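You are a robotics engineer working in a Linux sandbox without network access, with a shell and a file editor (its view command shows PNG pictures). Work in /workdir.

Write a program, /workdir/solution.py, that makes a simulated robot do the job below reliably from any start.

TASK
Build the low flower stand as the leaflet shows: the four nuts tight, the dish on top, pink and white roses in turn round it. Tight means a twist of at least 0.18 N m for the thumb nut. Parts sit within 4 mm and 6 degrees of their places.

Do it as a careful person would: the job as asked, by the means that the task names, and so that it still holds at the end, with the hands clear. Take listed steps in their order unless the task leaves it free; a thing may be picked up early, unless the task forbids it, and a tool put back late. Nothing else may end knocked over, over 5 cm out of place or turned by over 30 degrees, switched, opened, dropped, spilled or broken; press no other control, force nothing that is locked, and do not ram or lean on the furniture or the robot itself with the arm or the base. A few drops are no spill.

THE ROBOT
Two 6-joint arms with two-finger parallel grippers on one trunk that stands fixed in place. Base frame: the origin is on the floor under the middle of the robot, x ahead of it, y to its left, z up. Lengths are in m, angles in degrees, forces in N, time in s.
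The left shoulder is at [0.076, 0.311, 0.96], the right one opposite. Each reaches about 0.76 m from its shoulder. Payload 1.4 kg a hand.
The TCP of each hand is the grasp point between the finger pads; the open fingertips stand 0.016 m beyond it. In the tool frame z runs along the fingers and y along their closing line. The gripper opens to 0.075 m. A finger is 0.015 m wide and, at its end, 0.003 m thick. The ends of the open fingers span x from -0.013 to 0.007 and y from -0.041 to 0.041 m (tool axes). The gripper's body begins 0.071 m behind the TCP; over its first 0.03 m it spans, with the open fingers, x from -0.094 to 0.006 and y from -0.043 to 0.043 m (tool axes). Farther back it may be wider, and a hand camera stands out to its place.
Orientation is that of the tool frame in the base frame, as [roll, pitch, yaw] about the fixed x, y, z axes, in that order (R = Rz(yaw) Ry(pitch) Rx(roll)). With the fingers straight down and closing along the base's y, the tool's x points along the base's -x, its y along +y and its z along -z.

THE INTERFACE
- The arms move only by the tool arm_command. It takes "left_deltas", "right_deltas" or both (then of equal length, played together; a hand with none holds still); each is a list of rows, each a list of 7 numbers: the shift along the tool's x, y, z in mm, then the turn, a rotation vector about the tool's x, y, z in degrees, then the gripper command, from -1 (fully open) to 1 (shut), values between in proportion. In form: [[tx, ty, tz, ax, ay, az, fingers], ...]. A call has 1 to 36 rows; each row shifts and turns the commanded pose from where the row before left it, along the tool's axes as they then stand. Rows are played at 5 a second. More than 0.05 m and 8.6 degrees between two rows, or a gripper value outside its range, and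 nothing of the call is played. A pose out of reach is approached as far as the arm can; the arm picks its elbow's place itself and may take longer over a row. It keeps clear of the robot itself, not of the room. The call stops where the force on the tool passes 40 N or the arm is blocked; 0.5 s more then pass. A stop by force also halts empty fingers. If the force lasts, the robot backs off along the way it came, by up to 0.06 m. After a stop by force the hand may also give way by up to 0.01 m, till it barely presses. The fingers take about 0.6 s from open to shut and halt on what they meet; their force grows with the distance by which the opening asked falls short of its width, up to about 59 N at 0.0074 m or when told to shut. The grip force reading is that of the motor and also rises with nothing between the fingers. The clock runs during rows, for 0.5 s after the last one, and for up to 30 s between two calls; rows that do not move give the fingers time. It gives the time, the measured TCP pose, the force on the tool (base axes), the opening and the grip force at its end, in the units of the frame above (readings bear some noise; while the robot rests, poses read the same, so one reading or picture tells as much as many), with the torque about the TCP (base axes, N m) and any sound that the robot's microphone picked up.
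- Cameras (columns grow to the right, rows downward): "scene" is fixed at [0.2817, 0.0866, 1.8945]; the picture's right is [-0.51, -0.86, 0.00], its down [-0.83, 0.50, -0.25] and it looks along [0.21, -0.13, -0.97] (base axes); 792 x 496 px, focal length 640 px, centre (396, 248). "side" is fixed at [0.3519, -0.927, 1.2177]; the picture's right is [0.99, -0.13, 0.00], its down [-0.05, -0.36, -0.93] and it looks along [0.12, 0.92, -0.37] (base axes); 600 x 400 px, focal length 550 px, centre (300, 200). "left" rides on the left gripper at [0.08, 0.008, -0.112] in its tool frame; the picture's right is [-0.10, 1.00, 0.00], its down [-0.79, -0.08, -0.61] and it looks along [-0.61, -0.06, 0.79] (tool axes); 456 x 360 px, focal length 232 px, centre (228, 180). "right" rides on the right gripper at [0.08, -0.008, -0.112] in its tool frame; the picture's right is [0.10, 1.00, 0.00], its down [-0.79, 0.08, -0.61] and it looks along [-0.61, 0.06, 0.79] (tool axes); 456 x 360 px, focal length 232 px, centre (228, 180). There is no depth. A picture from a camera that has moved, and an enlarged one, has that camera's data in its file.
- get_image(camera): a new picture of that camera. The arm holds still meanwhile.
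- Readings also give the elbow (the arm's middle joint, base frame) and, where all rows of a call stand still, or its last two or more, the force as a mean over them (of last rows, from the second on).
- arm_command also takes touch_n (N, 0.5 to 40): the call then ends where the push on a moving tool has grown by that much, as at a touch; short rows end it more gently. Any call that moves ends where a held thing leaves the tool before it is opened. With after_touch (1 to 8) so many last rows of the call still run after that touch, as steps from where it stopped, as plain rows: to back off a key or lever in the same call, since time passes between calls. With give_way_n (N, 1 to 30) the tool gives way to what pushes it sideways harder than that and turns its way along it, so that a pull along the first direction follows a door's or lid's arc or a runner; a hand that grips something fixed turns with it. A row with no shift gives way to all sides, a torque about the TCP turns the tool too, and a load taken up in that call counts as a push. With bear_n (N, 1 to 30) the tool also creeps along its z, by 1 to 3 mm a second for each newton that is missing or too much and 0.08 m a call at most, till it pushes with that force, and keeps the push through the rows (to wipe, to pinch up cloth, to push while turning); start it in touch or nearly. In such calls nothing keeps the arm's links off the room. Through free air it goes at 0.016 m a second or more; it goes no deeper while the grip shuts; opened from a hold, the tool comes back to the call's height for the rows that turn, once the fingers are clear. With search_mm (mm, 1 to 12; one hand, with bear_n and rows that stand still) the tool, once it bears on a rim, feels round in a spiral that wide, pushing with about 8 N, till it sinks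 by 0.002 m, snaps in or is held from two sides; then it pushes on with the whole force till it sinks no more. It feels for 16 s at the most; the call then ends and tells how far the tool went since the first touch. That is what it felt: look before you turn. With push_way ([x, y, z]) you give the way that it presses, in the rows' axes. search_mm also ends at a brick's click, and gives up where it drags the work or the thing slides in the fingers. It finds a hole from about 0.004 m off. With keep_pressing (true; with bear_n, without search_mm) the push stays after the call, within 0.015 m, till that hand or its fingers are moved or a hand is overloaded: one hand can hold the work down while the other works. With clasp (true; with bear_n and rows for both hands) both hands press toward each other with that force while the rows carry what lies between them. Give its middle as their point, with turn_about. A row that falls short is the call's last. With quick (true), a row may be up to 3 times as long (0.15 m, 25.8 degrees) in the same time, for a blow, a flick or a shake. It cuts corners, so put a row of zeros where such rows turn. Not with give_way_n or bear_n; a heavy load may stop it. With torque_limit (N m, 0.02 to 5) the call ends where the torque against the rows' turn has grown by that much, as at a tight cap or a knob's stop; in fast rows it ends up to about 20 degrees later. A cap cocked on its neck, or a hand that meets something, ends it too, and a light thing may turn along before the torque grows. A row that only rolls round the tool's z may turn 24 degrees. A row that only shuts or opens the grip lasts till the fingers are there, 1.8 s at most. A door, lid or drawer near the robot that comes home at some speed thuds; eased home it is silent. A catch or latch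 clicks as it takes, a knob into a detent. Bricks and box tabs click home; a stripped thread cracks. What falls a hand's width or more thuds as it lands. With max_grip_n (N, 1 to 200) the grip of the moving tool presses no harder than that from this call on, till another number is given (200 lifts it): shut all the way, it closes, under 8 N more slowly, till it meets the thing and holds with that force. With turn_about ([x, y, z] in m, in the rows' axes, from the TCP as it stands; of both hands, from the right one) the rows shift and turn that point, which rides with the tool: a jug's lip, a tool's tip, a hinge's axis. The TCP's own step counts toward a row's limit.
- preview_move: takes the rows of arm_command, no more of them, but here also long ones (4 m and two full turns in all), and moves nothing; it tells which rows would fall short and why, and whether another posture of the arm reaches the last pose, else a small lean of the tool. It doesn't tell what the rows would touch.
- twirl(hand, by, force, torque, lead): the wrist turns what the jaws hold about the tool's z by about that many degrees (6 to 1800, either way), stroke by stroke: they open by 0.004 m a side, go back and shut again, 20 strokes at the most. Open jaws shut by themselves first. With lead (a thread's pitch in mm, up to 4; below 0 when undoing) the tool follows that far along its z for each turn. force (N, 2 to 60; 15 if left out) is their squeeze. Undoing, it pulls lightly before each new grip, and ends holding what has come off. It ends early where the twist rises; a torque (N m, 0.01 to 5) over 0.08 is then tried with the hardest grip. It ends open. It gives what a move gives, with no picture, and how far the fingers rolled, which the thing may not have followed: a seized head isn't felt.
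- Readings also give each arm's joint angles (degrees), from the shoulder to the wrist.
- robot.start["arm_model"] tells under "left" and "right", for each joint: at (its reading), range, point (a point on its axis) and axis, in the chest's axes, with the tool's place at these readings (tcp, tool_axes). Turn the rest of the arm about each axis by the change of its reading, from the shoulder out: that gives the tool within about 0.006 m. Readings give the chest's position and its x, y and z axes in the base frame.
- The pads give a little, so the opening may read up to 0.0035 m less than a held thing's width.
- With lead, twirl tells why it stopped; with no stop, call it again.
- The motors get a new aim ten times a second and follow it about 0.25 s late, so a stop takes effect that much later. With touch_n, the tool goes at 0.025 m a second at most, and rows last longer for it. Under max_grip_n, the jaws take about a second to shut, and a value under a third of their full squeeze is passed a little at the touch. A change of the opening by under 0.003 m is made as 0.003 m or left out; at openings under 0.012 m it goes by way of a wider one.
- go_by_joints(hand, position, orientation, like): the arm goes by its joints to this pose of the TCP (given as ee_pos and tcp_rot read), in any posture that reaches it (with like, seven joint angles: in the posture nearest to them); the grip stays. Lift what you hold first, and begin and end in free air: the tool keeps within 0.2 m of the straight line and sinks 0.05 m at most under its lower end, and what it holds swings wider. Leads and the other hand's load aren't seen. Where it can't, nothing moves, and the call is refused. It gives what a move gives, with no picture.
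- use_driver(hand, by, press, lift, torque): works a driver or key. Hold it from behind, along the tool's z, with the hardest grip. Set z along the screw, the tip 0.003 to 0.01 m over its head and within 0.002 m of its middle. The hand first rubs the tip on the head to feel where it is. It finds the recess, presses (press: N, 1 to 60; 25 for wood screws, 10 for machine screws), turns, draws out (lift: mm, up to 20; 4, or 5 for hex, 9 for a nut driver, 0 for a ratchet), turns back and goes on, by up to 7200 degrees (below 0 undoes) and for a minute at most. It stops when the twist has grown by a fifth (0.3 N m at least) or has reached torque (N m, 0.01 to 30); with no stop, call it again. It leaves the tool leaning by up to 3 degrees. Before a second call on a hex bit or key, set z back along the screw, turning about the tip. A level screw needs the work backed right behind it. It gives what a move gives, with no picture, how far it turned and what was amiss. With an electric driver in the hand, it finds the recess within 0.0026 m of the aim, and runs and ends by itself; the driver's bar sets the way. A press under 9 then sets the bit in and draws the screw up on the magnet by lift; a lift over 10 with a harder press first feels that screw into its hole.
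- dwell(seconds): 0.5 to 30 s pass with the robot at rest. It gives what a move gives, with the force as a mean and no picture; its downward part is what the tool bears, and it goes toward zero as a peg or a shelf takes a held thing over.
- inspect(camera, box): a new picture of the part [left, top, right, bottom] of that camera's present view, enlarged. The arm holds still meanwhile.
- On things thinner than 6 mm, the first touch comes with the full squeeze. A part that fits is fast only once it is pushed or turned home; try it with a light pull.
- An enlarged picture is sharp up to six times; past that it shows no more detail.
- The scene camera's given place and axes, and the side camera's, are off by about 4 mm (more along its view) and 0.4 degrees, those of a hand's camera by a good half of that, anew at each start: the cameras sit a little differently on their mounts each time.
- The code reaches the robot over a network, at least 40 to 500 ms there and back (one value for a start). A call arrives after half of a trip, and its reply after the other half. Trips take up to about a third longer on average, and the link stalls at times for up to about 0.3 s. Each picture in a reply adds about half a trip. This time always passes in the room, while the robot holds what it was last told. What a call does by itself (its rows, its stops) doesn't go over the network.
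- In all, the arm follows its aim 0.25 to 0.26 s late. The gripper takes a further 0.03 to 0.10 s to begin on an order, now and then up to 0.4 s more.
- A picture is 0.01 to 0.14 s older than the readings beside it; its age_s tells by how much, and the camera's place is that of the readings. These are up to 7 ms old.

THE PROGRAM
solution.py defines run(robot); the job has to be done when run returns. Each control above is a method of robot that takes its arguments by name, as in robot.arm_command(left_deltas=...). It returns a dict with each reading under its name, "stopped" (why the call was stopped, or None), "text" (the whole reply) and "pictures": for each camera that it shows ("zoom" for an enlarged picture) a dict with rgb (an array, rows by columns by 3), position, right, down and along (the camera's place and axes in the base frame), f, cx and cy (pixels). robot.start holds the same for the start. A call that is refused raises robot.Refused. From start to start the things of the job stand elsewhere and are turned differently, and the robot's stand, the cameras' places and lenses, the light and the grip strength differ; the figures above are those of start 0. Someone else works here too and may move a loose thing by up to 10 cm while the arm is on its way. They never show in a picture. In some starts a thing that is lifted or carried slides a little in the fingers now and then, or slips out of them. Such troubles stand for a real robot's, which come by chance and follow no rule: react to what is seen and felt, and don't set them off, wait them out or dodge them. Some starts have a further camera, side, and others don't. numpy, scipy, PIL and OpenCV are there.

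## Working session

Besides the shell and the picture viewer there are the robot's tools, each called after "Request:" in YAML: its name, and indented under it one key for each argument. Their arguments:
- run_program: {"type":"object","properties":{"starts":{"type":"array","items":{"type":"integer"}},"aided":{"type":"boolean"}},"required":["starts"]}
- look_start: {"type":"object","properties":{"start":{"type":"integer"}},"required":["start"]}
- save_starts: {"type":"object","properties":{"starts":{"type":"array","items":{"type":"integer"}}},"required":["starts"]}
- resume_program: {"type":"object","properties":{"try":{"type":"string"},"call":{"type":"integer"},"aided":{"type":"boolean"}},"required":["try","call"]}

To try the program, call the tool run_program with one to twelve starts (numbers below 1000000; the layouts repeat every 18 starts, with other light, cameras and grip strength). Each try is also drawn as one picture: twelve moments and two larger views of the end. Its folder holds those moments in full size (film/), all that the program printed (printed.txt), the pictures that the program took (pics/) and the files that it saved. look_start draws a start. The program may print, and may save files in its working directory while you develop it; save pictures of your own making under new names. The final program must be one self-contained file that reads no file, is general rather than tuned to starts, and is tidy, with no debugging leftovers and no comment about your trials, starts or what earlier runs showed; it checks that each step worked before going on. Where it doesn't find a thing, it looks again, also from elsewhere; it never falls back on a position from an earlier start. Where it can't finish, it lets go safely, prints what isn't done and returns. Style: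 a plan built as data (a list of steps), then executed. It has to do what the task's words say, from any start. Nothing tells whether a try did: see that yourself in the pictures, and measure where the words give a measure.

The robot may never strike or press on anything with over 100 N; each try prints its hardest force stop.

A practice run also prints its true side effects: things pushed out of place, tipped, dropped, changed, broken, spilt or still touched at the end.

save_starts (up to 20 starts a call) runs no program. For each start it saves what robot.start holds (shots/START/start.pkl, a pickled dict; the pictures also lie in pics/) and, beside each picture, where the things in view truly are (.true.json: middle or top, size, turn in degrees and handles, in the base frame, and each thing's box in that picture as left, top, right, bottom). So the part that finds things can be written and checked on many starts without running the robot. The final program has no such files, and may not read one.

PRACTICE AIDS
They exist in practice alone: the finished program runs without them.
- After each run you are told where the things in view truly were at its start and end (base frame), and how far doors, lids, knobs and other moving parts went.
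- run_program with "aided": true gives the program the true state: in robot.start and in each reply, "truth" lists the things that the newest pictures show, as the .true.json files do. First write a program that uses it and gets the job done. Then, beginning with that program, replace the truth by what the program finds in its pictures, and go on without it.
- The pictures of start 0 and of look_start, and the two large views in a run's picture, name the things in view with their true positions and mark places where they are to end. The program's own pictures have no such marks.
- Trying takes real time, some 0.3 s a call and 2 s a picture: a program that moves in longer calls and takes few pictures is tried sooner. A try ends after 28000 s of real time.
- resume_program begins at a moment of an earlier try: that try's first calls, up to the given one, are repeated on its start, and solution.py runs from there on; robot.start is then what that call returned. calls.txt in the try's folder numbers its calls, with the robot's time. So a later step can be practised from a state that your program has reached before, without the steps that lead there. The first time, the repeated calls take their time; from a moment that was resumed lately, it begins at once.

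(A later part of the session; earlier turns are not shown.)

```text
truly, at the start (base frame, m): gilt post middle [0.527, 0.225, 0.84], turned -49.0 degrees; gilt post middle [0.487, 0.189, 0.84], turned -49.0 degrees; gilt post middle [0.446, 0.153, 0.84], turned -49.0 degrees; gilt post middle [0.405, 0.118, 0.84], turned -49.0 degrees; gilt top plate middle [0.436, 0.355, 0.751], turned -56.0 degrees; flower dish middle [0.727, -0.112, 0.792], turned -20.0 degrees; pink silk rose middle [0.528, -0.166, 0.776], turned -35.0 degrees; white silk rose middle [0.494, -0.215, 0.776], turned -35.0 degrees; pink silk rose middle [0.577, -0.2, 0.776], turned -35.0 degrees; white silk rose middle [0.543, -0.25, 0.776], turned -35.0 degrees; pink silk rose middle [0.627, -0.234, 0.776], turned -35.0 degrees; white silk rose middle [0.593, -0.284, 0.776], turned -35.0 degrees; pink silk rose middle [0.676, -0.268, 0.776], turned -35.0 degrees; white silk rose middle [0.642, -0.318, 0.776], turned -35.0 degrees; thumb nut middle [0.32, 0.114, 0.751], turned -40.0 degrees; thumb nut middle [0.252, 0.178, 0.751], turned -35.0 degrees
truly, at the end (base frame, m): gilt post middle [0.43, 0.028, 0.836], turned -47.0 degrees; gilt post middle [0.617, 0.028, 0.836], turned -47.0 degrees; gilt post middle [0.523, -0.065, 0.836], turned -135.0 degrees; gilt post middle [0.523, 0.121, 0.836], turned -45.0 degrees; gilt top plate middle [0.523, 0.028, 0.925], turned -45.0 degrees; flower dish middle [0.522, 0.028, 0.969], turned -1.0 degrees; pink silk rose middle [0.702, 0.015, 0.754], turned -20.0 degrees; white silk rose middle [-0.675, -0.436, 0.018], turned 67.0 degrees; pink silk rose middle [0.468, 0.051, 0.979], turned -24.0 degrees; white silk rose middle [0.543, -0.25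, 0.776], turned -35.0 degrees; pink silk rose middle [0.575, 0.004, 0.979], turned -16.0 degrees; white silk rose middle [0.593, -0.284, 0.776], turned -35.0 degrees; pink silk rose middle [0.565, -0.051, 0.763], turned 38.0 degrees; white silk rose middle [0.501, 0.082, 0.979], turned 0.0 degrees; thumb nut middle [0.32, 0.114, 0.751], turned -40.0 degrees; thumb nut middle [0.617, 0.028, 0.934], turned 3.0 degrees
Trouble: the plate has slipped out of the fingers
Trouble: the nut has slipped out of the fingers
Trouble: the nut has slipped out of the fingers
Trouble: the dish has slipped out of the fingers
Trouble: the rose has slipped out of the fingers
Trouble: the rose has slipped out of the fingers
Trouble: the rose is not between the fingers
Trouble: the rose is not between the fingers
Trouble: the rose is not between the fingers
Trouble: the rose has slipped out of the fingers
Trouble: no arm can bring a rose to its place
Trouble: no arm can bring a rose to its place
Trouble: no arm can bring a rose to its place
Trouble: no arm can bring a rose to its place
FAILED the pink rose in hole 3
Trouble: the rose has slipped out of the fingers
Trouble: the rose has slipped out of the fingers
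Trouble: no arm can bring a rose to its place
Trouble: no arm can bring a rose to its place
Trouble: no arm can bring a rose to its place
Trouble: no arm can bring a rose to its place
Trouble: no arm can bring a rose to its place
Trouble: no arm can bring a rose to its place
Trouble: no arm can bring a rose to its place
FAILED the pink rose in hole 7
Trouble: the rose has slipped out of the fingers
Trouble: no arm can bring a rose to its place
Trouble: no arm can bring a rose to its place
Trouble: no arm can bring a rose to its place
Trouble: no arm can bring a rose to its place
Trouble: no arm can bring a rose to its place
Trouble: no arm can bring a rose to its place
Trouble: no arm can bring a rose to its place
FAILED the white rose in hole 2
Trouble: the rose has slipped out of the fingers

start 69: the program ran to its end; ended at 759 s after 326 calls; force stops 0; side effects: none; picture: runs/041_start69/film.png
truly, at the start (base frame, m): gilt post middle [0.571, 0.155, 0.84], turned -86.0 degrees; gilt post middle [0.517, 0.151, 0.84], turned -86.0 degrees; gilt post middle [0.464, 0.147, 0.84], turned -86.0 degrees; gilt post middle [0.41, 0.143, 0.84], turned -86.0 degrees; gilt top plate middle [0.64, 0.329, 0.751], turned -79.0 degrees; flower dish middle [0.647, -0.246, 0.792], turned -93.0 degrees; pink silk rose middle [0.473, -0.131, 0.776], turned -83.0 degrees; white silk rose middle [0.413, -0.138, 0.776], turned -83.0 degrees; pink silk rose middle [0.48, -0.19, 0.776], turned -83.0 degrees; white silk rose middle [0.42, -0.197, 0.776], turned -83.0 degrees; pink silk rose middle [0.487, -0.25, 0.776], turned -83.0 degrees; white silk rose middle [0.428, -0.257, 0.776], turned -83.0 degrees; pink silk rose middle [0.494, -0.309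, 0.776], turned -83.0 degrees; white silk rose middle [0.435, -0.317, 0.776], turned -83.0 degrees; thumb nut middle [0.363, 0.22, 0.751], turned -123.0 degrees; thumb nut middle [0.485, 0.395, 0.751], turned -58.0 degrees
truly, at the end (base frame, m): gilt post middle [0.474, -0.066, 0.836], turned -90.0 degrees; gilt post middle [0.473, 0.066, 0.836], turned -90.0 degrees; gilt post middle [0.606, -0.066, 0.836], turned -90.0 degrees; gilt post middle [0.606, 0.066, 0.836], turned -90.0 degrees; gilt top plate middle [0.509, 0.02, 0.84], turned -97.0 degrees; flower dish middle [0.647, -0.246, 0.792], turned -93.0 degrees; pink silk rose middle [0.473, -0.131, 0.776], turned -83.0 degrees; white silk rose middle [0.413, -0.138, 0.776], turned -83.0 degrees; pink silk rose middle [0.48, -0.19, 0.776], turned -83.0 degrees; white silk rose middle [0.42, -0.197, 0.776], turned -83.0 degrees; pink silk rose middle [0.487, -0.25, 0.776], turned -83.0 degrees; white silk rose middle [0.428, -0.257, 0.776], turned -83.0 degrees; pink silk rose middle [0.494, -0.309, 0.776], turned -83.0 degrees; white silk rose middle [0.435, -0.317, 0.776], turned -83.0 degrees; thumb nut middle [0.363, 0.22, 0.751], turned -123.0 degrees; thumb nut middle [0.485, 0.395, 0.751], turned -58.0 degrees
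Trouble: the plate has slipped out of the fingers
Trouble: no arm can bring a plate to its place
Trouble: no arm can bring a plate to its place
Trouble: no arm can bring a plate to its place
Trouble: no arm can bring a plate to its place
Trouble: no arm can bring a plate to its place
Trouble: no arm can bring a plate to its place
Trouble: no arm can bring a plate to its place
FAILED the plate

start 70: the program ran to its end; ended at 2608 s after 1421 calls; force stops 0; side effects: silk rose on the floor; picture: runs/041_start70/film.png
truly, at the start (base frame, m): gilt post middle [0.701, 0.221, 0.84], turned -85.0 degrees; gilt post middle [0.647, 0.216, 0.84], turned -85.0 degrees; gilt post middle [0.594, 0.211, 0.84], turned -85.0 degrees; gilt post middle [0.54, 0.206, 0.84], turned -85.0 degrees; gilt top plate middle [0.648, 0.366, 0.751], turned -102.0 degrees; flower dish middle [0.65, -0.13, 0.792], turned -89.0 degrees; pink silk rose middle [0.495, -0.113, 0.776], turned -110.0 degrees; white silk rose middle [0.438, -0.092, 0.776], turned -110.0 degrees; pink silk rose middle [0.474, -0.169, 0.776], turned -110.0 degrees; white silk rose middle [0.417, -0.148, 0.776], turned -110.0 degrees; pink silk rose middle [0.453, -0.225, 0.776], turned -110.0 degrees; white silk rose middle [0.397, -0.204, 0.776], turned -110.0 degrees; pink silk rose middle [0.432, -0.281, 0.776], turned -110.0 degrees; white silk rose middle [0.376, -0.26, 0.776], turned -110.0 degrees; thumb nut middle [0.394, 0.371, 0.751], turned -127.0 degrees; thumb nut middle [0.458, 0.405, 0.751], turned -60.0 degrees
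truly, at the end (base frame, m): gilt post middle [0.474, -0.016, 0.836], turned -90.0 degrees; gilt post middle [0.474, 0.116, 0.836], turned -90.0 degrees; gilt post middle [0.606, -0.016, 0.836], turned -90.0 degrees; gilt post middle [0.606, 0.116, 0.836], turned -90.0 degrees; gilt top plate middle [0.539, 0.05, 0.925], turned -90.0 degrees; flower dish middle [0.538, 0.05, 0.969], turned -137.0 degrees; pink silk rose middle [0.496, -0.115, 0.776], turned -118.0 degrees; white silk rose middle [0.45, -0.054, 0.758], turned 113.0 degrees; pink silk rose middle [0.559, -0.003, 0.979], turned -32.0 degrees; white silk rose middle [0.417, -0.148, 0.776], turned -110.0 degrees; pink silk rose middle [0.603, -0.076, 0.014], turned 149.0 degrees; white silk rose middle [0.397, -0.204, 0.776], turned -110.0 degrees; pink silk rose middle [0.518, 0.104, 0.979], turned -158.0 degrees; white silk rose middle [0.569, 0.157, 0.762], turned -148.0 degrees; thumb nut middle [0.508, 0.318, 0.751], turned -128.0 degrees; thumb nut middle [0.474, -0.016, 0.934], turned -68.0 degrees
Trouble: the plate has slipped out of the fingers
Trouble: the nut has slipped out of the fingers
Trouble: the nut has slipped out of the fingers
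Trouble: the dish has slipped out of the fingers
Trouble: the rose has slipped out of the fingers
Trouble: a rose is nowhere to be seen
Trouble: a rose is nowhere to be seen
Trouble: a rose is nowhere to be seen
Trouble: a rose is nowhere to be seen
Trouble: a rose is nowhere to be seen
Trouble: a rose is nowhere to be seen
Trouble: the rose is not where it was
FAILED the pink rose in hole 1
Trouble: the rose has slipped out of the fingers
Trouble: the rose has slipped out of the fingers
Trouble: a rose is nowhere to be seen
Trouble: no arm can bring a rose to its place
Trouble: no arm can bring a rose to its place
Trouble: no arm can bring a rose to its place
Trouble: no arm can bring a rose to its place
Trouble: no arm can bring a rose to its place
Trouble: no arm can bring a rose to its place
FAILED the pink rose in hole 5
Trouble: the rose has slipped out of the fingers
Trouble: the rose has slipped out of the fingers
Trouble: no arm can bring a rose to its place
Trouble: no arm can bring a rose to its place
Trouble: no arm can bring a rose to its place
Trouble: no arm can bring a rose to its place
Trouble: no arm can bring a rose to its place
Trouble: no arm can bring a rose to its place
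Trouble: no arm can bring a rose to its place
FAILED the white rose in hole 2
Trouble: the rose has slipped out of the fingers
Trouble: no arm can bring a rose to its place
Trouble: no arm can bring a rose to its place
Trouble: no arm can bring a rose to its place
Trouble: no arm can bring a rose to its place
Trouble: no arm can bring a rose to its place
Trouble: no arm can bring a rose to its place
Trouble: no arm can bring a rose to its place
FAILED the white rose in hole 4

start 71: the program ran to its end; ended at 1528 s after 526 calls; force stops 0; side effects: none; picture: runs/041_start71/film.png
truly, at the start (base frame, m): gilt post middle [0.564, 0.162, 0.84], turned -96.0 degrees; gilt post middle [0.51, 0.168, 0.84], turned -96.0 degrees; gilt post middle [0.457, 0.173, 0.84], turned -96.0 degrees; gilt post middle [0.403, 0.178, 0.84], turned -96.0 degrees; gilt top plate middle [0.677, 0.325, 0.751], turned -101.0 degrees; flower dish middle [0.637, -0.209, 0.792], turned -84.0 degrees; pink silk rose middle [0.493, -0.164, 0.776], turned -94.0 degrees; white silk rose middle [0.433, -0.159, 0.776], turned -94.0 degrees; pink silk rose middle [0.489, -0.224, 0.776], turned -94.0 degrees; white silk rose middle [0.429, -0.219, 0.776], turned -94.0 degrees; pink silk rose middle [0.485, -0.283, 0.776], turned -94.0 degrees; white silk rose middle [0.425, -0.279, 0.776], turned -94.0 degrees; pink silk rose middle [0.48, -0.343, 0.776], turned -94.0 degrees; white silk rose middle [0.42, -0.339, 0.776], turned -94.0 degrees; thumb nut middle [0.371, 0.292, 0.751], turned -88.0 degrees; thumb nut middle [0.447, 0.354, 0.751], turned -76.0 degrees
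truly, at the end (base frame, m): gilt post middle [0.474, 0.066, 0.836], turned -90.0 degrees; gilt post middle [0.606, -0.066, 0.836], turned 0.0 degrees; gilt post middle [0.474, -0.066, 0.836], turned -90.0 degrees; gilt post middle [0.606, 0.066, 0.836], turned -90.0 degrees; gilt top plate middle [0.756, -0.001, 0.751], turned -97.0 degrees; flower dish middle [0.637, -0.209, 0.792], turned -84.0 degrees; pink silk rose middle [0.493, -0.164, 0.776], turned -94.0 degrees; white silk rose middle [0.433, -0.159, 0.776], turned -94.0 degrees; pink silk rose middle [0.489, -0.224, 0.776], turned -94.0 degrees; white silk rose middle [0.429, -0.219, 0.776], turned -94.0 degrees; pink silk rose middle [0.485, -0.283, 0.776], turned -94.0 degrees; white silk rose middle [0.425, -0.279, 0.776], turned -94.0 degrees; pink silk rose middle [0.48, -0.343, 0.776], turned -94.0 degrees; white silk rose middle [0.42, -0.339, 0.776], turned -94.0 degrees; thumb nut middle [0.371, 0.292, 0.751], turned -88.0 degrees; thumb nut middle [0.447, 0.354, 0.751], turned -76.0 degrees
Trouble: the plate has slipped out of the fingers
Trouble: a plate is nowhere to be seen
Trouble: a plate is nowhere to be seen
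Trouble: a plate is nowhere to be seen
Trouble: a plate is nowhere to be seen
Trouble: a plate is nowhere to be seen
Trouble: a plate is nowhere to be seen
Trouble: a plate is nowhere to be seen
FAILED the plate

start 72: the program ran to its end; ended at 1476 s after 498 calls; force stops 0; side effects: none; picture: runs/041_start72/film.png
truly, at the start (base frame, m): gilt post middle [0.706, 0.147, 0.84], turned -105.0 degrees; gilt post middle [0.654, 0.161, 0.84], turned -105.0 degrees; gilt post middle [0.601, 0.175, 0.84], turned -105.0 degrees; gilt post middle [0.549, 0.188, 0.84], turned -105.0 degrees; gilt top plate middle [0.651, 0.359, 0.751], turned -97.0 degrees; flower dish middle [0.657, -0.215, 0.792], turned -105.0 degrees; pink silk rose middle [0.425, -0.165, 0.776], turned -79.0 degrees; white silk rose middle [0.367, -0.176, 0.776], turned -79.0 degrees; pink silk rose middle [0.437, -0.223, 0.776], turned -79.0 degrees; white silk rose middle [0.378, -0.235, 0.776], turned -79.0 degrees; pink silk rose middle [0.449, -0.282, 0.776], turned -79.0 degrees; white silk rose middle [0.39, -0.294, 0.776], turned -79.0 degrees; pink silk rose middle [0.461, -0.341, 0.776], turned -79.0 degrees; white silk rose middle [0.402, -0.353, 0.776], turned -79.0 degrees; thumb nut middle [0.398, 0.273, 0.751], turned -77.0 degrees; thumb nut middle [0.508, 0.386, 0.751], turned -116.0 degrees
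truly, at the end (base frame, m): gilt post middle [0.474, 0.067, 0.836], turned -90.0 degrees; gilt post middle [0.474, -0.068, 0.836], turned -90.0 degrees; gilt post middle [0.606, 0.067, 0.836], turned -90.0 degrees; gilt post middle [0.606, -0.068, 0.836], turned -90.0 degrees; gilt top plate middle [0.531, -0.008, 0.826], turned -180.0 degrees; flower dish middle [0.657, -0.215, 0.792], turned -105.0 degrees; pink silk rose middle [0.425, -0.165, 0.776], turned -79.0 degrees; white silk rose middle [0.367, -0.176, 0.776], turned -79.0 degrees; pink silk rose middle [0.437, -0.223, 0.776], turned -79.0 degrees; white silk rose middle [0.378, -0.235, 0.776], turned -79.0 degrees; pink silk rose middle [0.449, -0.282, 0.776], turned -79.0 degrees; white silk rose middle [0.39, -0.294, 0.776], turned -79.0 degrees; pink silk rose middle [0.461, -0.341, 0.776], turned -79.0 degrees; white silk rose middle [0.402, -0.353, 0.776], turned -79.0 degrees; thumb nut middle [0.398, 0.273, 0.751], turned -77.0 degrees; thumb nut middle [0.508, 0.386, 0.751], turned -116.0 degrees
Trouble: the plate has slipped out of the fingers
Trouble: a plate is nowhere to be seen
Trouble: a plate is nowhere to be seen
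Trouble: a plate is nowhere to be seen
Trouble: a plate is nowhere to be seen
Trouble: a plate is nowhere to be seen
Trouble: a plate is nowhere to be seen
Trouble: the plate is not where it was
FAILED the plate

start 73: the program ran to its end; ended at 786 s after 448 calls; force stops 0; side effects: none; picture: runs/041_start73/film.png
truly, at the start (base frame, m): gilt post middle [0.608, 0.16, 0.84], turned -85.0 degrees; gilt post middle [0.555, 0.155, 0.84], turned -85.0 degrees; gilt post middle [0.501, 0.151, 0.84], turned -85.0 degrees; gilt post middle [0.447, 0.146, 0.84], turned -85.0 degrees; gilt top plate middle [0.664, 0.331, 0.751], turned -104.0 degrees; flower dish middle [0.637, -0.203, 0.792], turned -97.0 degrees; pink silk rose middle [0.489, -0.199, 0.776], turned -105.0 degrees; white silk rose middle [0.431, -0.183, 0.776], turned -105.0 degrees; pink silk rose middle [0.473, -0.257, 0.776], turned -105.0 degrees; white silk rose middle [0.415, -0.241, 0.776], turned -105.0 degrees; pink silk rose middle [0.457, -0.314, 0.776], turned -105.0 degrees; white silk rose middle [0.399, -0.298, 0.776], turned -105.0 degrees; pink silk rose middle [0.441, -0.372, 0.776], turned -105.0 degrees; white silk rose middle [0.383, -0.356, 0.776], turned -105.0 degrees; thumb nut middle [0.376, 0.232, 0.751], turned -104.0 degrees; thumb nut middle [0.398, 0.376, 0.751], turned -85.0 degrees
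truly, at the end (base frame, m): gilt post middle [0.594, 0.156, 0.84], turned -86.0 degrees; gilt post middle [0.69, -0.062, 0.746], turned -7.0 degrees; gilt post middle [0.488, 0.141, 0.84], turned -81.0 degrees; gilt post middle [0.434, 0.132, 0.84], turned -81.0 degrees; gilt top plate middle [0.664, 0.331, 0.751], turned -104.0 degrees; flower dish middle [0.637, -0.203, 0.792], turned -97.0 degrees; pink silk rose middle [0.489, -0.199, 0.776], turned -105.0 degrees; white silk rose middle [0.431, -0.183, 0.776], turned -105.0 degrees; pink silk rose middle [0.473, -0.257, 0.776], turned -105.0 degrees; white silk rose middle [0.415, -0.241, 0.776], turned -105.0 degrees; pink silk rose middle [0.457, -0.314, 0.776], turned -105.0 degrees; white silk rose middle [0.399, -0.298, 0.776], turned -105.0 degrees; pink silk rose middle [0.441, -0.372, 0.776], turned -105.0 degrees; white silk rose middle [0.383, -0.356, 0.776], turned -105.0 degrees; thumb nut middle [0.376, 0.232, 0.751], turned -104.0 degrees; thumb nut middle [0.398, 0.376, 0.751], turned -85.0 degrees
Trouble: the post has slipped out of the fingers
Trouble: no arm can bring a post to its place
Trouble: no arm can bring a post to its place
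Trouble: no arm can bring a post to its place
Trouble: no arm can bring a post to its place
Trouble: no arm can bring a post to its place
Trouble: no arm can bring a post to its place
Trouble: no arm can bring a post to its place
FAILED post 1
Trouble: the post is not where it was
Trouble: the post is not where it was
Trouble: the post has slipped out of the fingers
Trouble: no arm can bring a post to its place
Trouble: no arm can bring a post to its place
Trouble: no arm can bring a post to its place
Trouble: no arm can bring a post to its place
Trouble: no arm can bring a post to its place
FAILED post 2
Trouble: the post is not where it was
Trouble: the post is not where it was
Trouble: the post is not where it was
Trouble: the post has slipped out of the fingers
Trouble: no arm can bring a post to its place
Trouble: no arm can bring a post to its place
Trouble: no arm can bring a post to its place
Trouble: no arm can bring a post to its place
FAILED post 3
Trouble: the post is not between the fingers
Trouble: the post is not between the fingers
Trouble: the post is not between the fingers
Trouble: the post has slipped out of the fingers
Trouble: no arm can bring a post to its place
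Trouble: no arm can bring a post to its place
Trouble: no arm can bring a post to its place
Trouble: no arm can bring a post to its place
FAILED post 4

start 74: the program ran to its end; ended at 676 s after 479 calls; force stops 0; side effects: none; picture: runs/041_start74/film.png
truly, at the start (base frame, m): gilt post middle [0.644, 0.158, 0.84], turned -98.0 degrees; gilt post middle [0.591, 0.165, 0.84], turned -98.0 degrees; gilt post middle [0.537, 0.173, 0.84], turned -98.0 degrees; gilt post middle [0.484, 0.18, 0.84], turned -98.0 degrees; gilt top plate middle [0.719, 0.33, 0.751], turned -77.0 degrees; flower dish middle [0.646, -0.225, 0.792], turned -105.0 degrees; pink silk rose middle [0.48, -0.153, 0.776], turned -91.0 degrees; white silk rose middle [0.42, -0.153, 0.776], turned -91.0 degrees; pink silk rose middle [0.479, -0.213, 0.776], turned -91.0 degrees; white silk rose middle [0.419, -0.213, 0.776], turned -91.0 degrees; pink silk rose middle [0.478, -0.273, 0.776], turned -91.0 degrees; white silk rose middle [0.418, -0.273, 0.776], turned -91.0 degrees; pink silk rose middle [0.478, -0.333, 0.776], turned -91.0 degrees; white silk rose middle [0.418, -0.333, 0.776], turned -91.0 degrees; thumb nut middle [0.367, 0.275, 0.751], turned -90.0 degrees; thumb nut middle [0.436, 0.386, 0.751], turned -100.0 degrees
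truly, at the end (base frame, m): gilt post middle [0.662, 0.154, 0.84], turned -97.0 degrees; gilt post middle [0.609, 0.161, 0.84], turned -97.0 degrees; gilt post middle [0.555, 0.168, 0.84], turned -97.0 degrees; gilt post middle [0.606, 0.066, 0.836], turned -90.0 degrees; gilt top plate middle [0.719, 0.33, 0.751], turned -77.0 degrees; flower dish middle [0.646, -0.225, 0.792], turned -105.0 degrees; pink silk rose middle [0.48, -0.153, 0.776], turned -91.0 degrees; white silk rose middle [0.42, -0.153, 0.776], turned -91.0 degrees; pink silk rose middle [0.479, -0.213, 0.776], turned -91.0 degrees; white silk rose middle [0.419, -0.213, 0.776], turned -91.0 degrees; pink silk rose middle [0.478, -0.273, 0.776], turned -91.0 degrees; white silk rose middle [0.418, -0.273, 0.776], turned -91.0 degrees; pink silk rose middle [0.478, -0.333, 0.776], turned -91.0 degrees; white silk rose middle [0.418, -0.333, 0.776], turned -91.0 degrees; thumb nut middle [0.367, 0.275, 0.751], turned -90.0 degrees; thumb nut middle [0.436, 0.386, 0.751], turned -100.0 degrees
Trouble: the post has slipped out of the fingers
Trouble: no arm can bring a post to its place
Trouble: no arm can bring a post to its place
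Trouble: no arm can bring a post to its place
Trouble: no arm can bring a post to its place
Trouble: no arm can bring a post to its place
Trouble: no arm can bring a post to its place
Trouble: no arm can bring a post to its place
FAILED post 1
Trouble: the post has slipped out of the fingers
Trouble: the post is not where it was
Trouble: the post is not where it was
Trouble: the post is not where it was
Trouble: the post is not where it was
Trouble: the post is not where it was
Trouble: the post is not where it was
Trouble: the post is not where it was
Trouble: the post is not where it was
FAILED post 3
Trouble: the post is not where it was
Trouble: the post is not where it was
Trouble: the post is not where it was
Trouble: the post is not where it was
Trouble: the post is not where it was
Trouble: the post is not where it was
Trouble: the post is not where it was
Trouble: the post is not where it was
FAILED post 4

start 75: the program ran to its end; ended at 3634 s after 1972 calls; force stops 0; side effects: silk rose on the floor; picture: runs/041_start75/film.png
truly, at the start (base frame, m): gilt post middle [0.71, 0.162, 0.84], turned -92.0 degrees; gilt post middle [0.656, 0.164, 0.84], turned -92.0 degrees; gilt post middle [0.602, 0.166, 0.84], turned -92.0 degrees; gilt post middle [0.548, 0.167, 0.84], turned -92.0 degrees; gilt top plate middle [0.642, 0.316, 0.751], turned -74.0 degrees; flower dish middle [0.631, -0.189, 0.792], turned -90.0 degrees; pink silk rose middle [0.508, -0.219, 0.776], turned -107.0 degrees; white silk rose middle [0.451, -0.201, 0.776], turned -107.0 degrees; pink silk rose middle [0.49, -0.276, 0.776], turned -107.0 degrees; white silk rose middle [0.433, -0.258, 0.776], turned -107.0 degrees; pink silk rose middle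 [0.472, -0.333, 0.776], turned -107.0 degrees; white silk rose middle [0.415, -0.315, 0.776], turned -107.0 degrees; pink silk rose middle [0.454, -0.39, 0.776], turned -107.0 degrees; white silk rose middle [0.397, -0.372, 0.776], turned -107.0 degrees; thumb nut middle [0.405, 0.194, 0.751], turned -52.0 degrees; thumb nut middle [0.353, 0.275, 0.751], turned -93.0 degrees
truly, at the end (base frame, m): gilt post middle [0.474, 0.066, 0.836], turned -91.0 degrees; gilt post middle [0.474, -0.066, 0.836], turned -90.0 degrees; gilt post middle [0.606, 0.066, 0.836], turned -90.0 degrees; gilt post middle [0.606, -0.066, 0.836], turned -90.0 degrees; gilt top plate middle [0.539, 0.001, 0.925], turned -90.0 degrees; flower dish middle [0.539, 0.001, 0.969], turned -135.0 degrees; pink silk rose middle [0.592, 0.024, 0.979], turned -157.0 degrees; white silk rose middle [0.56, 0.055, 0.979], turned -67.0 degrees; pink silk rose middle [-0.123, -1.305, 0.018], turned -138.0 degrees; white silk rose middle [0.432, -0.257, 0.776], turned -107.0 degrees; pink silk rose middle [0.353, -0.473, 0.754], turned -174.0 degrees; white silk rose middle [0.485, 0.024, 0.979], turned -9.0 degrees; pink silk rose middle [0.517, 0.055, 0.979], turned -80.0 degrees; white silk rose middle [0.385, 0.105, 0.753], turned 129.0 degrees; thumb nut middle [0.584, 0.012, 0.928], turned -19.0 degrees; thumb nut middle [0.474, 0.066, 0.934], turned 178.0 degrees
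Trouble: the plate has slipped out of the fingers
Trouble: the nut has slipped out of the fingers
Trouble: the nut is not where it was
Trouble: a nut is nowhere to be seen
Trouble: a nut is nowhere to be seen
Trouble: a nut is nowhere to be seen
Trouble: a nut is nowhere to be seen
Trouble: a nut is nowhere to be seen
Trouble: a nut is nowhere to be seen
FAILED nut a
Trouble: the nut is not where it was
Trouble: the nut has slipped out of the fingers
Trouble: the dish has slipped out of the fingers
Trouble: the rose has slipped out of the fingers
Trouble: the rose has slipped out of the fingers
Trouble: the rose has slipped out of the fingers
Trouble: the rose is not where it was
Trouble: the rose is not where it was
Trouble: a rose is nowhere to be seen
Trouble: a rose is nowhere to be seen
Trouble: the rose has slipped out of the fingers
Trouble: a rose is nowhere to be seen
Trouble: a rose is nowhere to be seen
FAILED the pink rose in hole 5
Trouble: the rose has slipped out of the fingers
Trouble: a rose is nowhere to be seen
Trouble: the rose is not where it was
Trouble: a rose is nowhere to be seen
Trouble: a rose is nowhere to be seen
Trouble: a rose is nowhere to be seen
Trouble: a rose is nowhere to be seen
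Trouble: a rose is nowhere to be seen
FAILED the pink rose in hole 7
Trouble: the rose has slipped out of the fingers
Trouble: the rose has slipped out of the fingers
Trouble: the rose lies badly in the fingers

start 76: the program ran to its end; ended at 592 s after 359 calls; force stops 0; side effects: none; picture: runs/041_start76/film.png
truly, at the start (base frame, m): gilt post middle [0.639, 0.169, 0.84], turned -80.0 degrees; gilt post middle [0.586, 0.16, 0.84], turned -80.0 degrees; gilt post middle [0.533, 0.15, 0.84], turned -80.0 degrees; gilt post middle [0.48, 0.141, 0.84], turned -80.0 degrees; gilt top plate middle [0.669, 0.364, 0.751], turned -94.0 degrees; flower dish middle [0.642, -0.183, 0.792], turned -94.0 degrees; pink silk rose middle [0.491, -0.137, 0.776], turned -99.0 degrees; white silk rose middle [0.432, -0.127, 0.776], turned -99.0 degrees; pink silk rose middle [0.481, -0.196, 0.776], turned -99.0 degrees; white silk rose middle [0.422, -0.186, 0.776], turned -99.0 degrees; pink silk rose middle [0.471, -0.255, 0.776], turned -99.0 degrees; white silk rose middle [0.412, -0.245, 0.776], turned -99.0 degrees; pink silk rose middle [0.462, -0.314, 0.776], turned -99.0 degrees; white silk rose middle [0.402, -0.305, 0.776], turned -99.0 degrees; thumb nut middle [0.447, 0.241, 0.751], turned -101.0 degrees; thumb nut middle [0.402, 0.308, 0.751], turned -81.0 degrees
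truly, at the end (base frame, m): gilt post middle [0.415, 0.103, 0.755], turned -99.0 degrees; gilt post middle [0.447, 0.034, 0.746], turned 175.0 degrees; gilt post middle [0.606, 0.066, 0.836], turned -90.0 degrees; gilt post middle [0.606, -0.066, 0.836], turned -90.0 degrees; gilt top plate middle [0.669, 0.364, 0.751], turned -94.0 degrees; flower dish middle [0.642, -0.183, 0.792], turned -94.0 degrees; pink silk rose middle [0.491, -0.137, 0.776], turned -99.0 degrees; white silk rose middle [0.432, -0.127, 0.776], turned -99.0 degrees; pink silk rose middle [0.481, -0.196, 0.776], turned -99.0 degrees; white silk rose middle [0.422, -0.186, 0.776], turned -99.0 degrees; pink silk rose middle [0.471, -0.255, 0.776], turned -99.0 degrees; white silk rose middle [0.412, -0.245, 0.776], turned -99.0 degrees; pink silk rose middle [0.462, -0.314, 0.776], turned -99.0 degrees; white silk rose middle [0.402, -0.305, 0.776], turned -99.0 degrees; thumb nut middle [0.447, 0.241, 0.751], turned -101.0 degrees; thumb nut middle [0.402, 0.308, 0.751], turned -81.0 degrees
Trouble: the post has slipped out of the fingers
Trouble: the post has slipped out of the fingers
Trouble: the post has slipped out of the fingers
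Trouble: no arm can bring a post to its place
Trouble: no arm can bring a post to its place
Trouble: no arm can bring a post to its place
Trouble: no arm can bring a post to its place
Trouble: no arm can bring a post to its place
Trouble: no arm can bring a post to its place
Trouble: no arm can bring a post to its place
FAILED post 3
Trouble: the post has slipped out of the fingers
Trouble: the post is not between the fingers
Trouble: no arm can bring a post to its place
Trouble: no arm can bring a post to its place
Trouble: no arm can bring a post to its place
Trouble: no arm can bring a post to its place
Trouble: no arm can bring a post to its place
Trouble: no arm can bring a post to its place
FAILED post 4
```

```bash
cd /workdir && for d in runs/03[0-9]_* runs/02[0-9]_*; do [ -f $d/log.txt ] || continue; n=$(grep -c DONE $d/log.txt); s=$(grep -E "slipped|SLID|SWUNG|FIND AGAIN|FAILED" $d/log.txt | sed -E 's/ has slipped out of the fingers//; s/TROUBLE the/SLIP/; s/\[([0-9]+) [0-9]+\]/\1/' | cut -c1-28 | tr '\n' ';' | cut -c1-230); echo "$(basename $d) $n $s"; done
```

```text
030_start41 20 
030_start42 20 
030_start43 15 48 SLID 0.0;877 FIND AGAIN rose rack [-0;941 FAILED the white rose in;
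030_start44 20 
030_start45 20 160 SLID 0.015;360 SLIP nut ;712 SWUNG 96 252 [-7.93 -4.9;
030_start46 20 119 SLID -0.0035;177 SLID 0.02600000000000000;287 SLIP nut ;320 SLIP nut ;
030_start47 6 186 SLID 0.0135;332 SLIP nut ;362 FAILED nut 1;
030_start48 20 
030_start49 8 484 FAILED nut 3;
030_start50 9 96 SWUNG 12 27 [-19.95   2.9;686 FAILED nut 4;
030_start51 20 
030_start52 20 106 SLID 0.002;
031_start43 0 1076 FAILED the white rose i;
032_start43 2 
033_start53 20 157 SLID 0.002;
033_start54 20 191 SLID 0.002;
033_start55 20 
033_start56 20 116 SLID 0.0025;230 SLID 0.0025;
033_start57 20 95 SLID 0.0015;487 SLIP nut ;537 SLIP nut ;566 SLIP nut ;
033_start58 20 174 SWUNG 46 49 [11.68  0.31;807 SWUNG 102 247 [ 0.1  -0.;820 SWUNG 97 224 [-0.07  0.2;833 SWUNG 138 243 [ 0.96 -4.;
033_start59 2 79 SLID 0.0105;95 SLID 0.0015;213 FIND AGAIN base [ 3.02  ;232 FIND AGAIN base [-15.53 ;251 FIND AGAIN base [-12.58 ;253 SLIP post ;268 FIND AGAIN base [ -7.61 ;272 FIND AGAIN post rack [ 1;321 FAILED post 2;
033_start60 10 188 SLID 0.014;712 SLIP dish ;1008 FAILED the dish;
033_start61 20 195 SLID 0.002;
033_start62 20 167 SWUNG 35 51 [ 0.08  0.08;188 SLID 0.00900000000000000;206 SWUNG 37 51 [-0.11  0.25;227 SLID 0.00900000000000000;232 SWUNG 38 53 [-0.11  0.25;260 SLID 0.0085;281 SWUNG 70 83 [12.32 -0.89;
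033_start63 20 
033_start64 20 707 SWUNG 97 236 [ 7.64  5.2;720 SWUNG 111 239 [ 5.27  5.;766 SWUNG 99 229 [-0.53  1.1;
034_start59 2 174 SLID 0.069;178 SWUNG post [0.47 0.82 0.;243 SLID 0.002;297 SLID 0.0035;
035_start60 0 761 FAILED the dish;
036_start60 0 769 FIND AGAIN base [-0.13  ;790 FIND AGAIN base [ 0.03 -;826 FAILED the dish;
037_start60 4 724 FIND AGAIN base [-0.12  ;873 SWUNG dish [0.51 0.7  0.;875 SWUNG dish [0.52 0.68 0.;948 SWUNG dish [0.42 0.69 0.;
038_start60 3 834 stub trouble the dish;
039_start65 20 844 SWUNG rose [0.55 0.65 0.;995 SWUNG rose [0.45 0.67 0.;1034 SWUNG rose [0.51 0.66 0;
039_start66 20 51 SLID 0.004500000000000000;283 SWUNG nut [0.66 0.8  0.5;696 SLIP dish ;
039_start67 20 601 SWUNG nut [0.64 0.76 0.6;704 SWUNG dish [0.51 0.67 0.;
039_start68 20 104 SWUNG post [0.45 0.7  0.;162 SWUNG post [0.55 0.8  0.;533 SWUNG nut [0.5  0.66 0.4;777 SWUNG rose [0.55 0.69 0.;960 SWUNG rose [0.41 0.53 0.;963 SWUNG rose [0.56 0.82 0.;
039_start69 20 52 SLID 0.026000000000000002;116 SWUNG post [0.56 0.82 0.;202 SWUNG post [0.63 0.83 0.;779 SWUNG dish [0.45 0.72 0.;
039_start70 3 97 SWUNG post [0.56 0.6  0.8;162 SLID 0.0385;178 SWUNG post [0.25 0.52 0.;184 SWUNG post [0.2  0.51 0.;198 SWUNG post [0.28 0.53 0.;209 SWUNG post [0.2  0.46 0.;212 SWUNG post [0.21 0.42 0.;217 SWUNG post [0.3  0.55 0.;239 SLID 0.
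039_start71 20 759 SWUNG dish [0.52 0.66 0.;771 SWUNG dish [0.49 0.64 0.;784 SWUNG dish [0.49 0.64 0.;
039_start72 20 142 SWUNG post [0.65 0.86 0.;152 SLID 0.0035;291 SWUNG nut [0.6  0.74 0.5;989 SWUNG rose [0.55 0.73 0.;
039_start73 18 493 SWUNG nut [0.5  0.66 0.5;912 SWUNG rose [0.46 0.69 0.;964 SWUNG rose [0.38 0.52 0.;1018 SLIP rose ;1055 FAILED the white rose i;
039_start74 20 618 SWUNG nut [0.58 0.83 0.5;712 SWUNG dish [0.54 0.71 0.;949 SWUNG rose [0.59 0.74 0.;
039_start75 20 242 SWUNG post [0.6  0.86 0.;277 SLIP plate ;1137 SWUNG rose [0.53 0.68 0;
039_start76 20 649 SWUNG nut [0.52 0.78 0.5;832 SWUNG rose [0.47 0.6  0.;
020_start0 0 
020_start14 0 
020_start16 0 
020_start9 0 
021_start0 0 
021_start14 0 
021_start16 0 
021_start9 0 
022_start0 0 
023_start0 0 
024_start0 0 
025_start0 2 611 FAILED a pink rose the r;
026_start22 11 724 FAILED a pink rose the r;
026_start23 9 817 SLIP dish;825 FAILED the dish lost dis;
026_start24 0 71 FAILED a post the post is;
026_start25 2 234 FAILED a post the left a;
026_start26 5 
026_start27 11 689 FAILED a pink rose the r;
026_start29 11 775 FAILED a pink rose the r;
026_start30 11 836 FAILED a pink rose the r;
026_start31 11 813 FAILED a pink rose the r;
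026_start32 5 216 FAILED a nut the left ar;
026_start33 5 222 FAILED a nut the right a;
026_start34 10 679 FAILED a pink rose the r;
027_start0 0 
027_start14 0 
028_start16 0 
028_start23 0 
028_start24 0 51 TROUBLE nut the nut;163 TROUBLE nut the nut;
028_start25 0 
028_start35 0 111 TROUBLE plate the plate;
028_start36 0 
028_start37 0 53 TROUBLE nut the nut;74 TROUBLE dish the dish;
028_start38 0 
028_start39 0 
028_start40 0 
029_start41 1 55 SLID [  1.72   0.37 -40.5;69 SLID [ 1.75  3.46  6.5  -;79 SLID [ -2.67  -0.15 -25.6;104 SLID [  1.69  -0.1  -21.;227 FAILED post 1;
029_start42 1 55 SLID [ -0.05   0.05 -44.0;144 SLID [  6.13  -1.56 -17.;233 SLID [  0.27   0.47 -11.;263 SLID [ 0.86  0.69  2.88 ;273 FAILED post 1;
029_start43 1 64 SLID [ -1.38  -0.16 -50.3;181 SLID [ -0.71  -0.86 -42.;198 SLID [  1.08   5.77  -6.;216 FAILED post 1;
029_start44 1 94 SLID [ -2.26  -0.49 -50.1;150 SLID [ -3.4   -0.17 -47.;172 SLID [ 11.87   4.8  -50.;178 SLID [ 12.38   4.67 -19.;190 SLID [14.86 -7.24 -4.32 ;196 SLID [  0.08   0.29 -31.;225 SLID [ 15.03   2.26 -42.;231 SLID [-0.36 -9.28 -6.22
029_start45 1 59 SLID [  0.69   0.23 -38.8;79 SLID [ -1.05   0.73 -21.4;98 SLID [ -3.1    1.28 -21.9;179 SLIP post ;261 SLID [ 7.82  0.97  0.1  ;276 SLID [ -1.5    0.33 -11.;282 FAILED post 1;
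029_start46 2 57 SLID [  0.14   0.14 -18.1;225 SLID [ -3.69   0.49 -47.;233 SLID [ 12.39   2.27  -2.;249 FIND AGAIN post rack [ 9;256 SLID [  5.84  -1.79 -18.;337 SLID [ 21.71  -3.95   9.;341 SLIP post ;372 FAILED post 2;
029_start47 1 57 SLID [  0.2   -0.29 -24.5;127 SLID [ -0.57  -0.11 -36.;209 SLID [  0.75   0.35 -27.;301 FAILED post 1;
029_start48 1 66 SLID [  2.06  -0.01 -61.6;72 SLID [ -1.06  -4.63 -19.8;123 SLID [ -1.01   0.15 -39.;129 SLID [-0.29  0.11 -0.36 ;148 SLID [ 22.92  -3.79  -5.;154 SLID [  2.19   7.78 -20.;211 SLID [  4.92  -0.86 -24.;282 SLID [ -1.56   2.43 -39
029_start49 2 50 SLID [ -0.84   0.62 -30.8;89 SLID [-0.62  0.31 -9.2  -;103 SLID [ -1.24   0.56 -20.;298 SLID [ 10.98  -1.31 -18.;323 SLID [ -9.29   1.04 -11.;366 FAILED post 2;
029_start50 1 54 SLID [  0.27   0.66 -26.2;60 SLID [-0.14  0.79 -4.83 -;88 SLID [  4.29  -2.05 -50.0;182 SLID [  0.84  -0.72 -27.;248 FAILED post 1;
029_start51 1 50 SLID [  0.79  -0.59 -23.2;56 SLID [ 0.09  0.12 -4.93 -;192 SLID [ -2.32   0.61 -29.;220 SLID [ 15.66  -5.08 -20.;241 FAILED post 1;
029_start52 1 99 SLID [ -0.85   0.07 -38.0;125 SLID [ -0.92  -0.14 -61.;186 SLID [  1.28  -6.66 -14.;229 SLID [  0.48  -0.45 -50.;258 SLID [ 13.95  -0.35 -29.;272 SLID [  2.34   0.08 -29.;278 SLID [  0.12   0.12 -29.;288 SLID [ 21.99   9.26 -17
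```

```bash
cd /workdir && grep -vE "settle|route|lock|stand|  hold|watch" runs/041_start74/log.txt | awk '/DONE post 2/{f=1} f' | head -70 | cut -c1-220
```

```text
[227 306] DONE post 2 125
[227 306] CHECKPOINT post 3
[233 324]   closer rose rack 237 280 [ 0. -0. -0. -0. -0.  0.]
[237 324] fetch post left 1.12 [0.61 0.16 0.75] 61
[241 334] look [('post rack', [(80, 64)], array([-1.65, -4.35, -0.  ,  0.  , -0.  , -0.15])), ('post', [(110, 20)], array([-0.16, -0.82, -0.  ,  1.07, -0.23, -0.16]))]
[241 334] TROUBLE the post is not where it was 
[247 345]   closer rose rack 233 280 [-0. -0. -0. -0. -0. -0.]
[248 345]   closer post rack 359 493 [ 1.7   4.24 -0.    0.   -0.    0.21]
[252 345] fetch post left 0.98 [0.61 0.16 0.75] 61
[256 356] look [('post rack', [(79, 60)], array([-0.74, -6.23, -0.  ,  0.  , -0.  , -0.15])), ('post', [(110, 33)], array([-0.11, -0.64, -0.  ,  0.61, -0.12, -0.08]))]
[256 356] TROUBLE the post is not where it was 
[262 367]   closer rose rack 236 280 [ 0.  0. -0. -0. -0.  0.]
[263 367]   closer post rack 369 491 [ 0.74  6.14 -0.   -0.   -0.    0.16]
[267 367] fetch post left 1.05 [0.61 0.16 0.75] 61
[271 377] look [('post rack', [(78, 62)], array([-1.3 , -6.26,  0.  ,  0.  , -0.  , -0.18])), ('post', [(110, 32)], array([-0.12, -0.68, -0.  ,  0.47, -0.09,  0.04]))]
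[271 377] TROUBLE the post is not where it was 
[277 388]   closer rose rack 235 280 [ 0.  0. -0. -0. -0. -0.]
[278 388]   closer post rack 368 495 [ 1.29  6.22 -0.   -0.   -0.    0.23]
[282 388] fetch post left 0.84 [0.61 0.16 0.75] 61
[286 399] look [('post rack', [(82, 65)], array([-0.18, -7.23,  0.  , -0.  , -0.  , -0.15])), ('post', [(117, 31)], array([ 0.22,  0.55,  0.  , -0.24,  0.15, -0.43]))]
[286 399] TROUBLE the post is not where it was 
[292 410]   closer rose rack 235 280 [-0. -0. -0. -0. -0. -0.]
[293 410]   closer post rack 360 498 [ 0.16  7.18 -0.   -0.   -0.    0.2 ]
[297 410] fetch post left 0.62 [0.61 0.16 0.75] 64
[301 420] look [('post rack', [(81, 60)], array([-1.27, -6.69, -0.  ,  0.  , -0.  , -0.22])), ('post', [(110, 23)], array([-0.18, -0.74, -0.  ,  0.45, -0.1 ,  0.05]))]
[301 420] TROUBLE the post is not where it was 
[307 431]   closer rose rack 236 280 [-0.  0. -0. -0. -0. -0.]
[308 431]   closer post rack 375 495 [ 1.24  6.64 -0.   -0.   -0.    0.25]
[312 431] fetch post left 0.89 [0.61 0.15 0.75] 61
[316 442] look [('post rack', [(81, 61)], array([-0.19, -7.41,  0.  ,  0.  , -0.  , -0.25])), ('post', [(116, 32)], array([ 0.09,  0.4 ,  0.  , -0.05,  0.  , -0.2 ]))]
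[316 442] TROUBLE the post is not where it was 
[322 453]   closer rose rack 235 280 [ 0. -0. -0. -0. -0.  0.]
[323 453]   closer post rack 362 495 [ 0.16  7.34 -0.   -0.   -0.    0.29]
[327 453] fetch post left 0.55 [0.61 0.16 0.75] 61
[331 464] look [('post rack', [(80, 62)], array([-0.68, -6.94, -0.  ,  0.  , -0.  , -0.37])), ('post', [(109, 27)], array([-0.05, -0.27, -0.  ,  0.72, -0.16, -0.13]))]
[331 464] TROUBLE the post is not where it was 
[337 475]   closer rose rack 235 280 [-0.  0. -0. -0. -0. -0.]
[338 475]   closer post rack 369 498 [ 0.67  6.89 -0.   -0.   -0.    0.44]
[342 475] fetch post left 0.53 [0.61 0.15 0.75] 61
[346 486] look [('post rack', [(79, 5)], array([-0.74, -2.85,  0.  ,  0.  , -0.  , -0.25])), ('post', [(129, 31)], array([-0.12, -0.58, -0.  ,  0.3 , -0.06, -0.2 ]))]
[346 486] TROUBLE the post is not where it was 
[346 486] FAILED post 3
[346 486] CHECKPOINT failed
[348 490] TRUTH [[0.659, 0.127, 0.844], [0.605, 0.133, 0.843], [0.553, 0.14, 0.843], [0.606, 0.066, 0.836]]
[348 490] CHECKPOINT post 4
[352 498]   closer rose rack 236 280 [ 0.  0. -0. -0. -0.  0.]
[353 498]   closer post rack 375 498 [ 0.92  2.53 -0.    0.    0.    0.02]
[357 498] fetch post left 1.12 [0.61 0.15 0.75] 61
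[361 508] look [('post rack', [(79, 59)], array([-0.8 , -7.36,  0.  , -0.  , -0.  , -0.15])), ('post', [(109, 29)], array([ 0.09,  0.24,  0.  , -0.01,  0.03, -0.27]))]
[361 508] TROUBLE the post is not where it was 
[367 519]   closer rose rack 237 280 [ 0. -0. -0. -0. -0.  0.]
[368 519]   closer post rack 370 498 [ 0.75  7.31 -0.    0.   -0.    0.2 ]
[372 519] fetch post left 0.98 [0.61 0.15 0.75] 61
[376 530] look [('post rack', [(80, 59)], array([-0.46, -7.3 ,  0.  , -0.  ,  0.  , -0.3 ])), ('post', [(111, 26)], array([ 0.02,  0.11,  0.  , -0.37,  0.09, -0.11]))]
[376 530] TROUBLE the post is not where it was 
[382 541]   closer rose rack 233 280 [-0. -0. -0. -0. -0. -0.]
[383 541]   closer post rack 363 498 [ 0.43  7.24 -0.    0.   -0.    0.33]
[387 541] fetch post left 0.89 [0.61 0.15 0.75] 64
[391 552] look [('post rack', [(80, 59)], array([-0.4 , -6.78, -0.  ,  0.  ,  0.  , -0.28])), ('post', [(113, 31)], array([ 0.01,  0.02,  0.  ,  0.11, -0.02, -0.21]))]
[391 552] TROUBLE the post is not where it was 
[397 563]   closer rose rack 237 280 [ 0.  0. -0. -0. -0.  0.]
[398 563]   closer post rack 370 498 [ 0.42  6.71 -0.    0.   -0.    0.32]
[402 563] fetch post left 0.85 [0.61 0.15 0.75] 64
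[406 573] look [('post rack', [(80, 60)], array([-1.71, -7.05,  0.  ,  0.  ,  0.  , -0.37])), ('post', [(111, 31)], array([-0.12, -0.53, -0.  ,  0.17, -0.03, -0.12]))]
[406 573] TROUBLE the post is not where it was 
[412 584]   closer rose rack 235 280 [-0. -0. -0. -0. -0.  0.]
[413 584]   closer post rack 371 498 [ 1.71  6.98 -0.   -0.   -0.    0.41]
[417 584] fetch post left 0.68 [0.61 0.15 0.75] 61
[421 595] look [('post rack', [(81, 55)], array([-0.46, -7.3 ,  0.  , -0.  ,  0.  , -0.15])), ('post', [(114, 34)], array([-0.03, -0.28, -0.  , -0.2 ,  0.1 ,  0.13]))]
[421 595] TROUBLE the post is not where it was 
```

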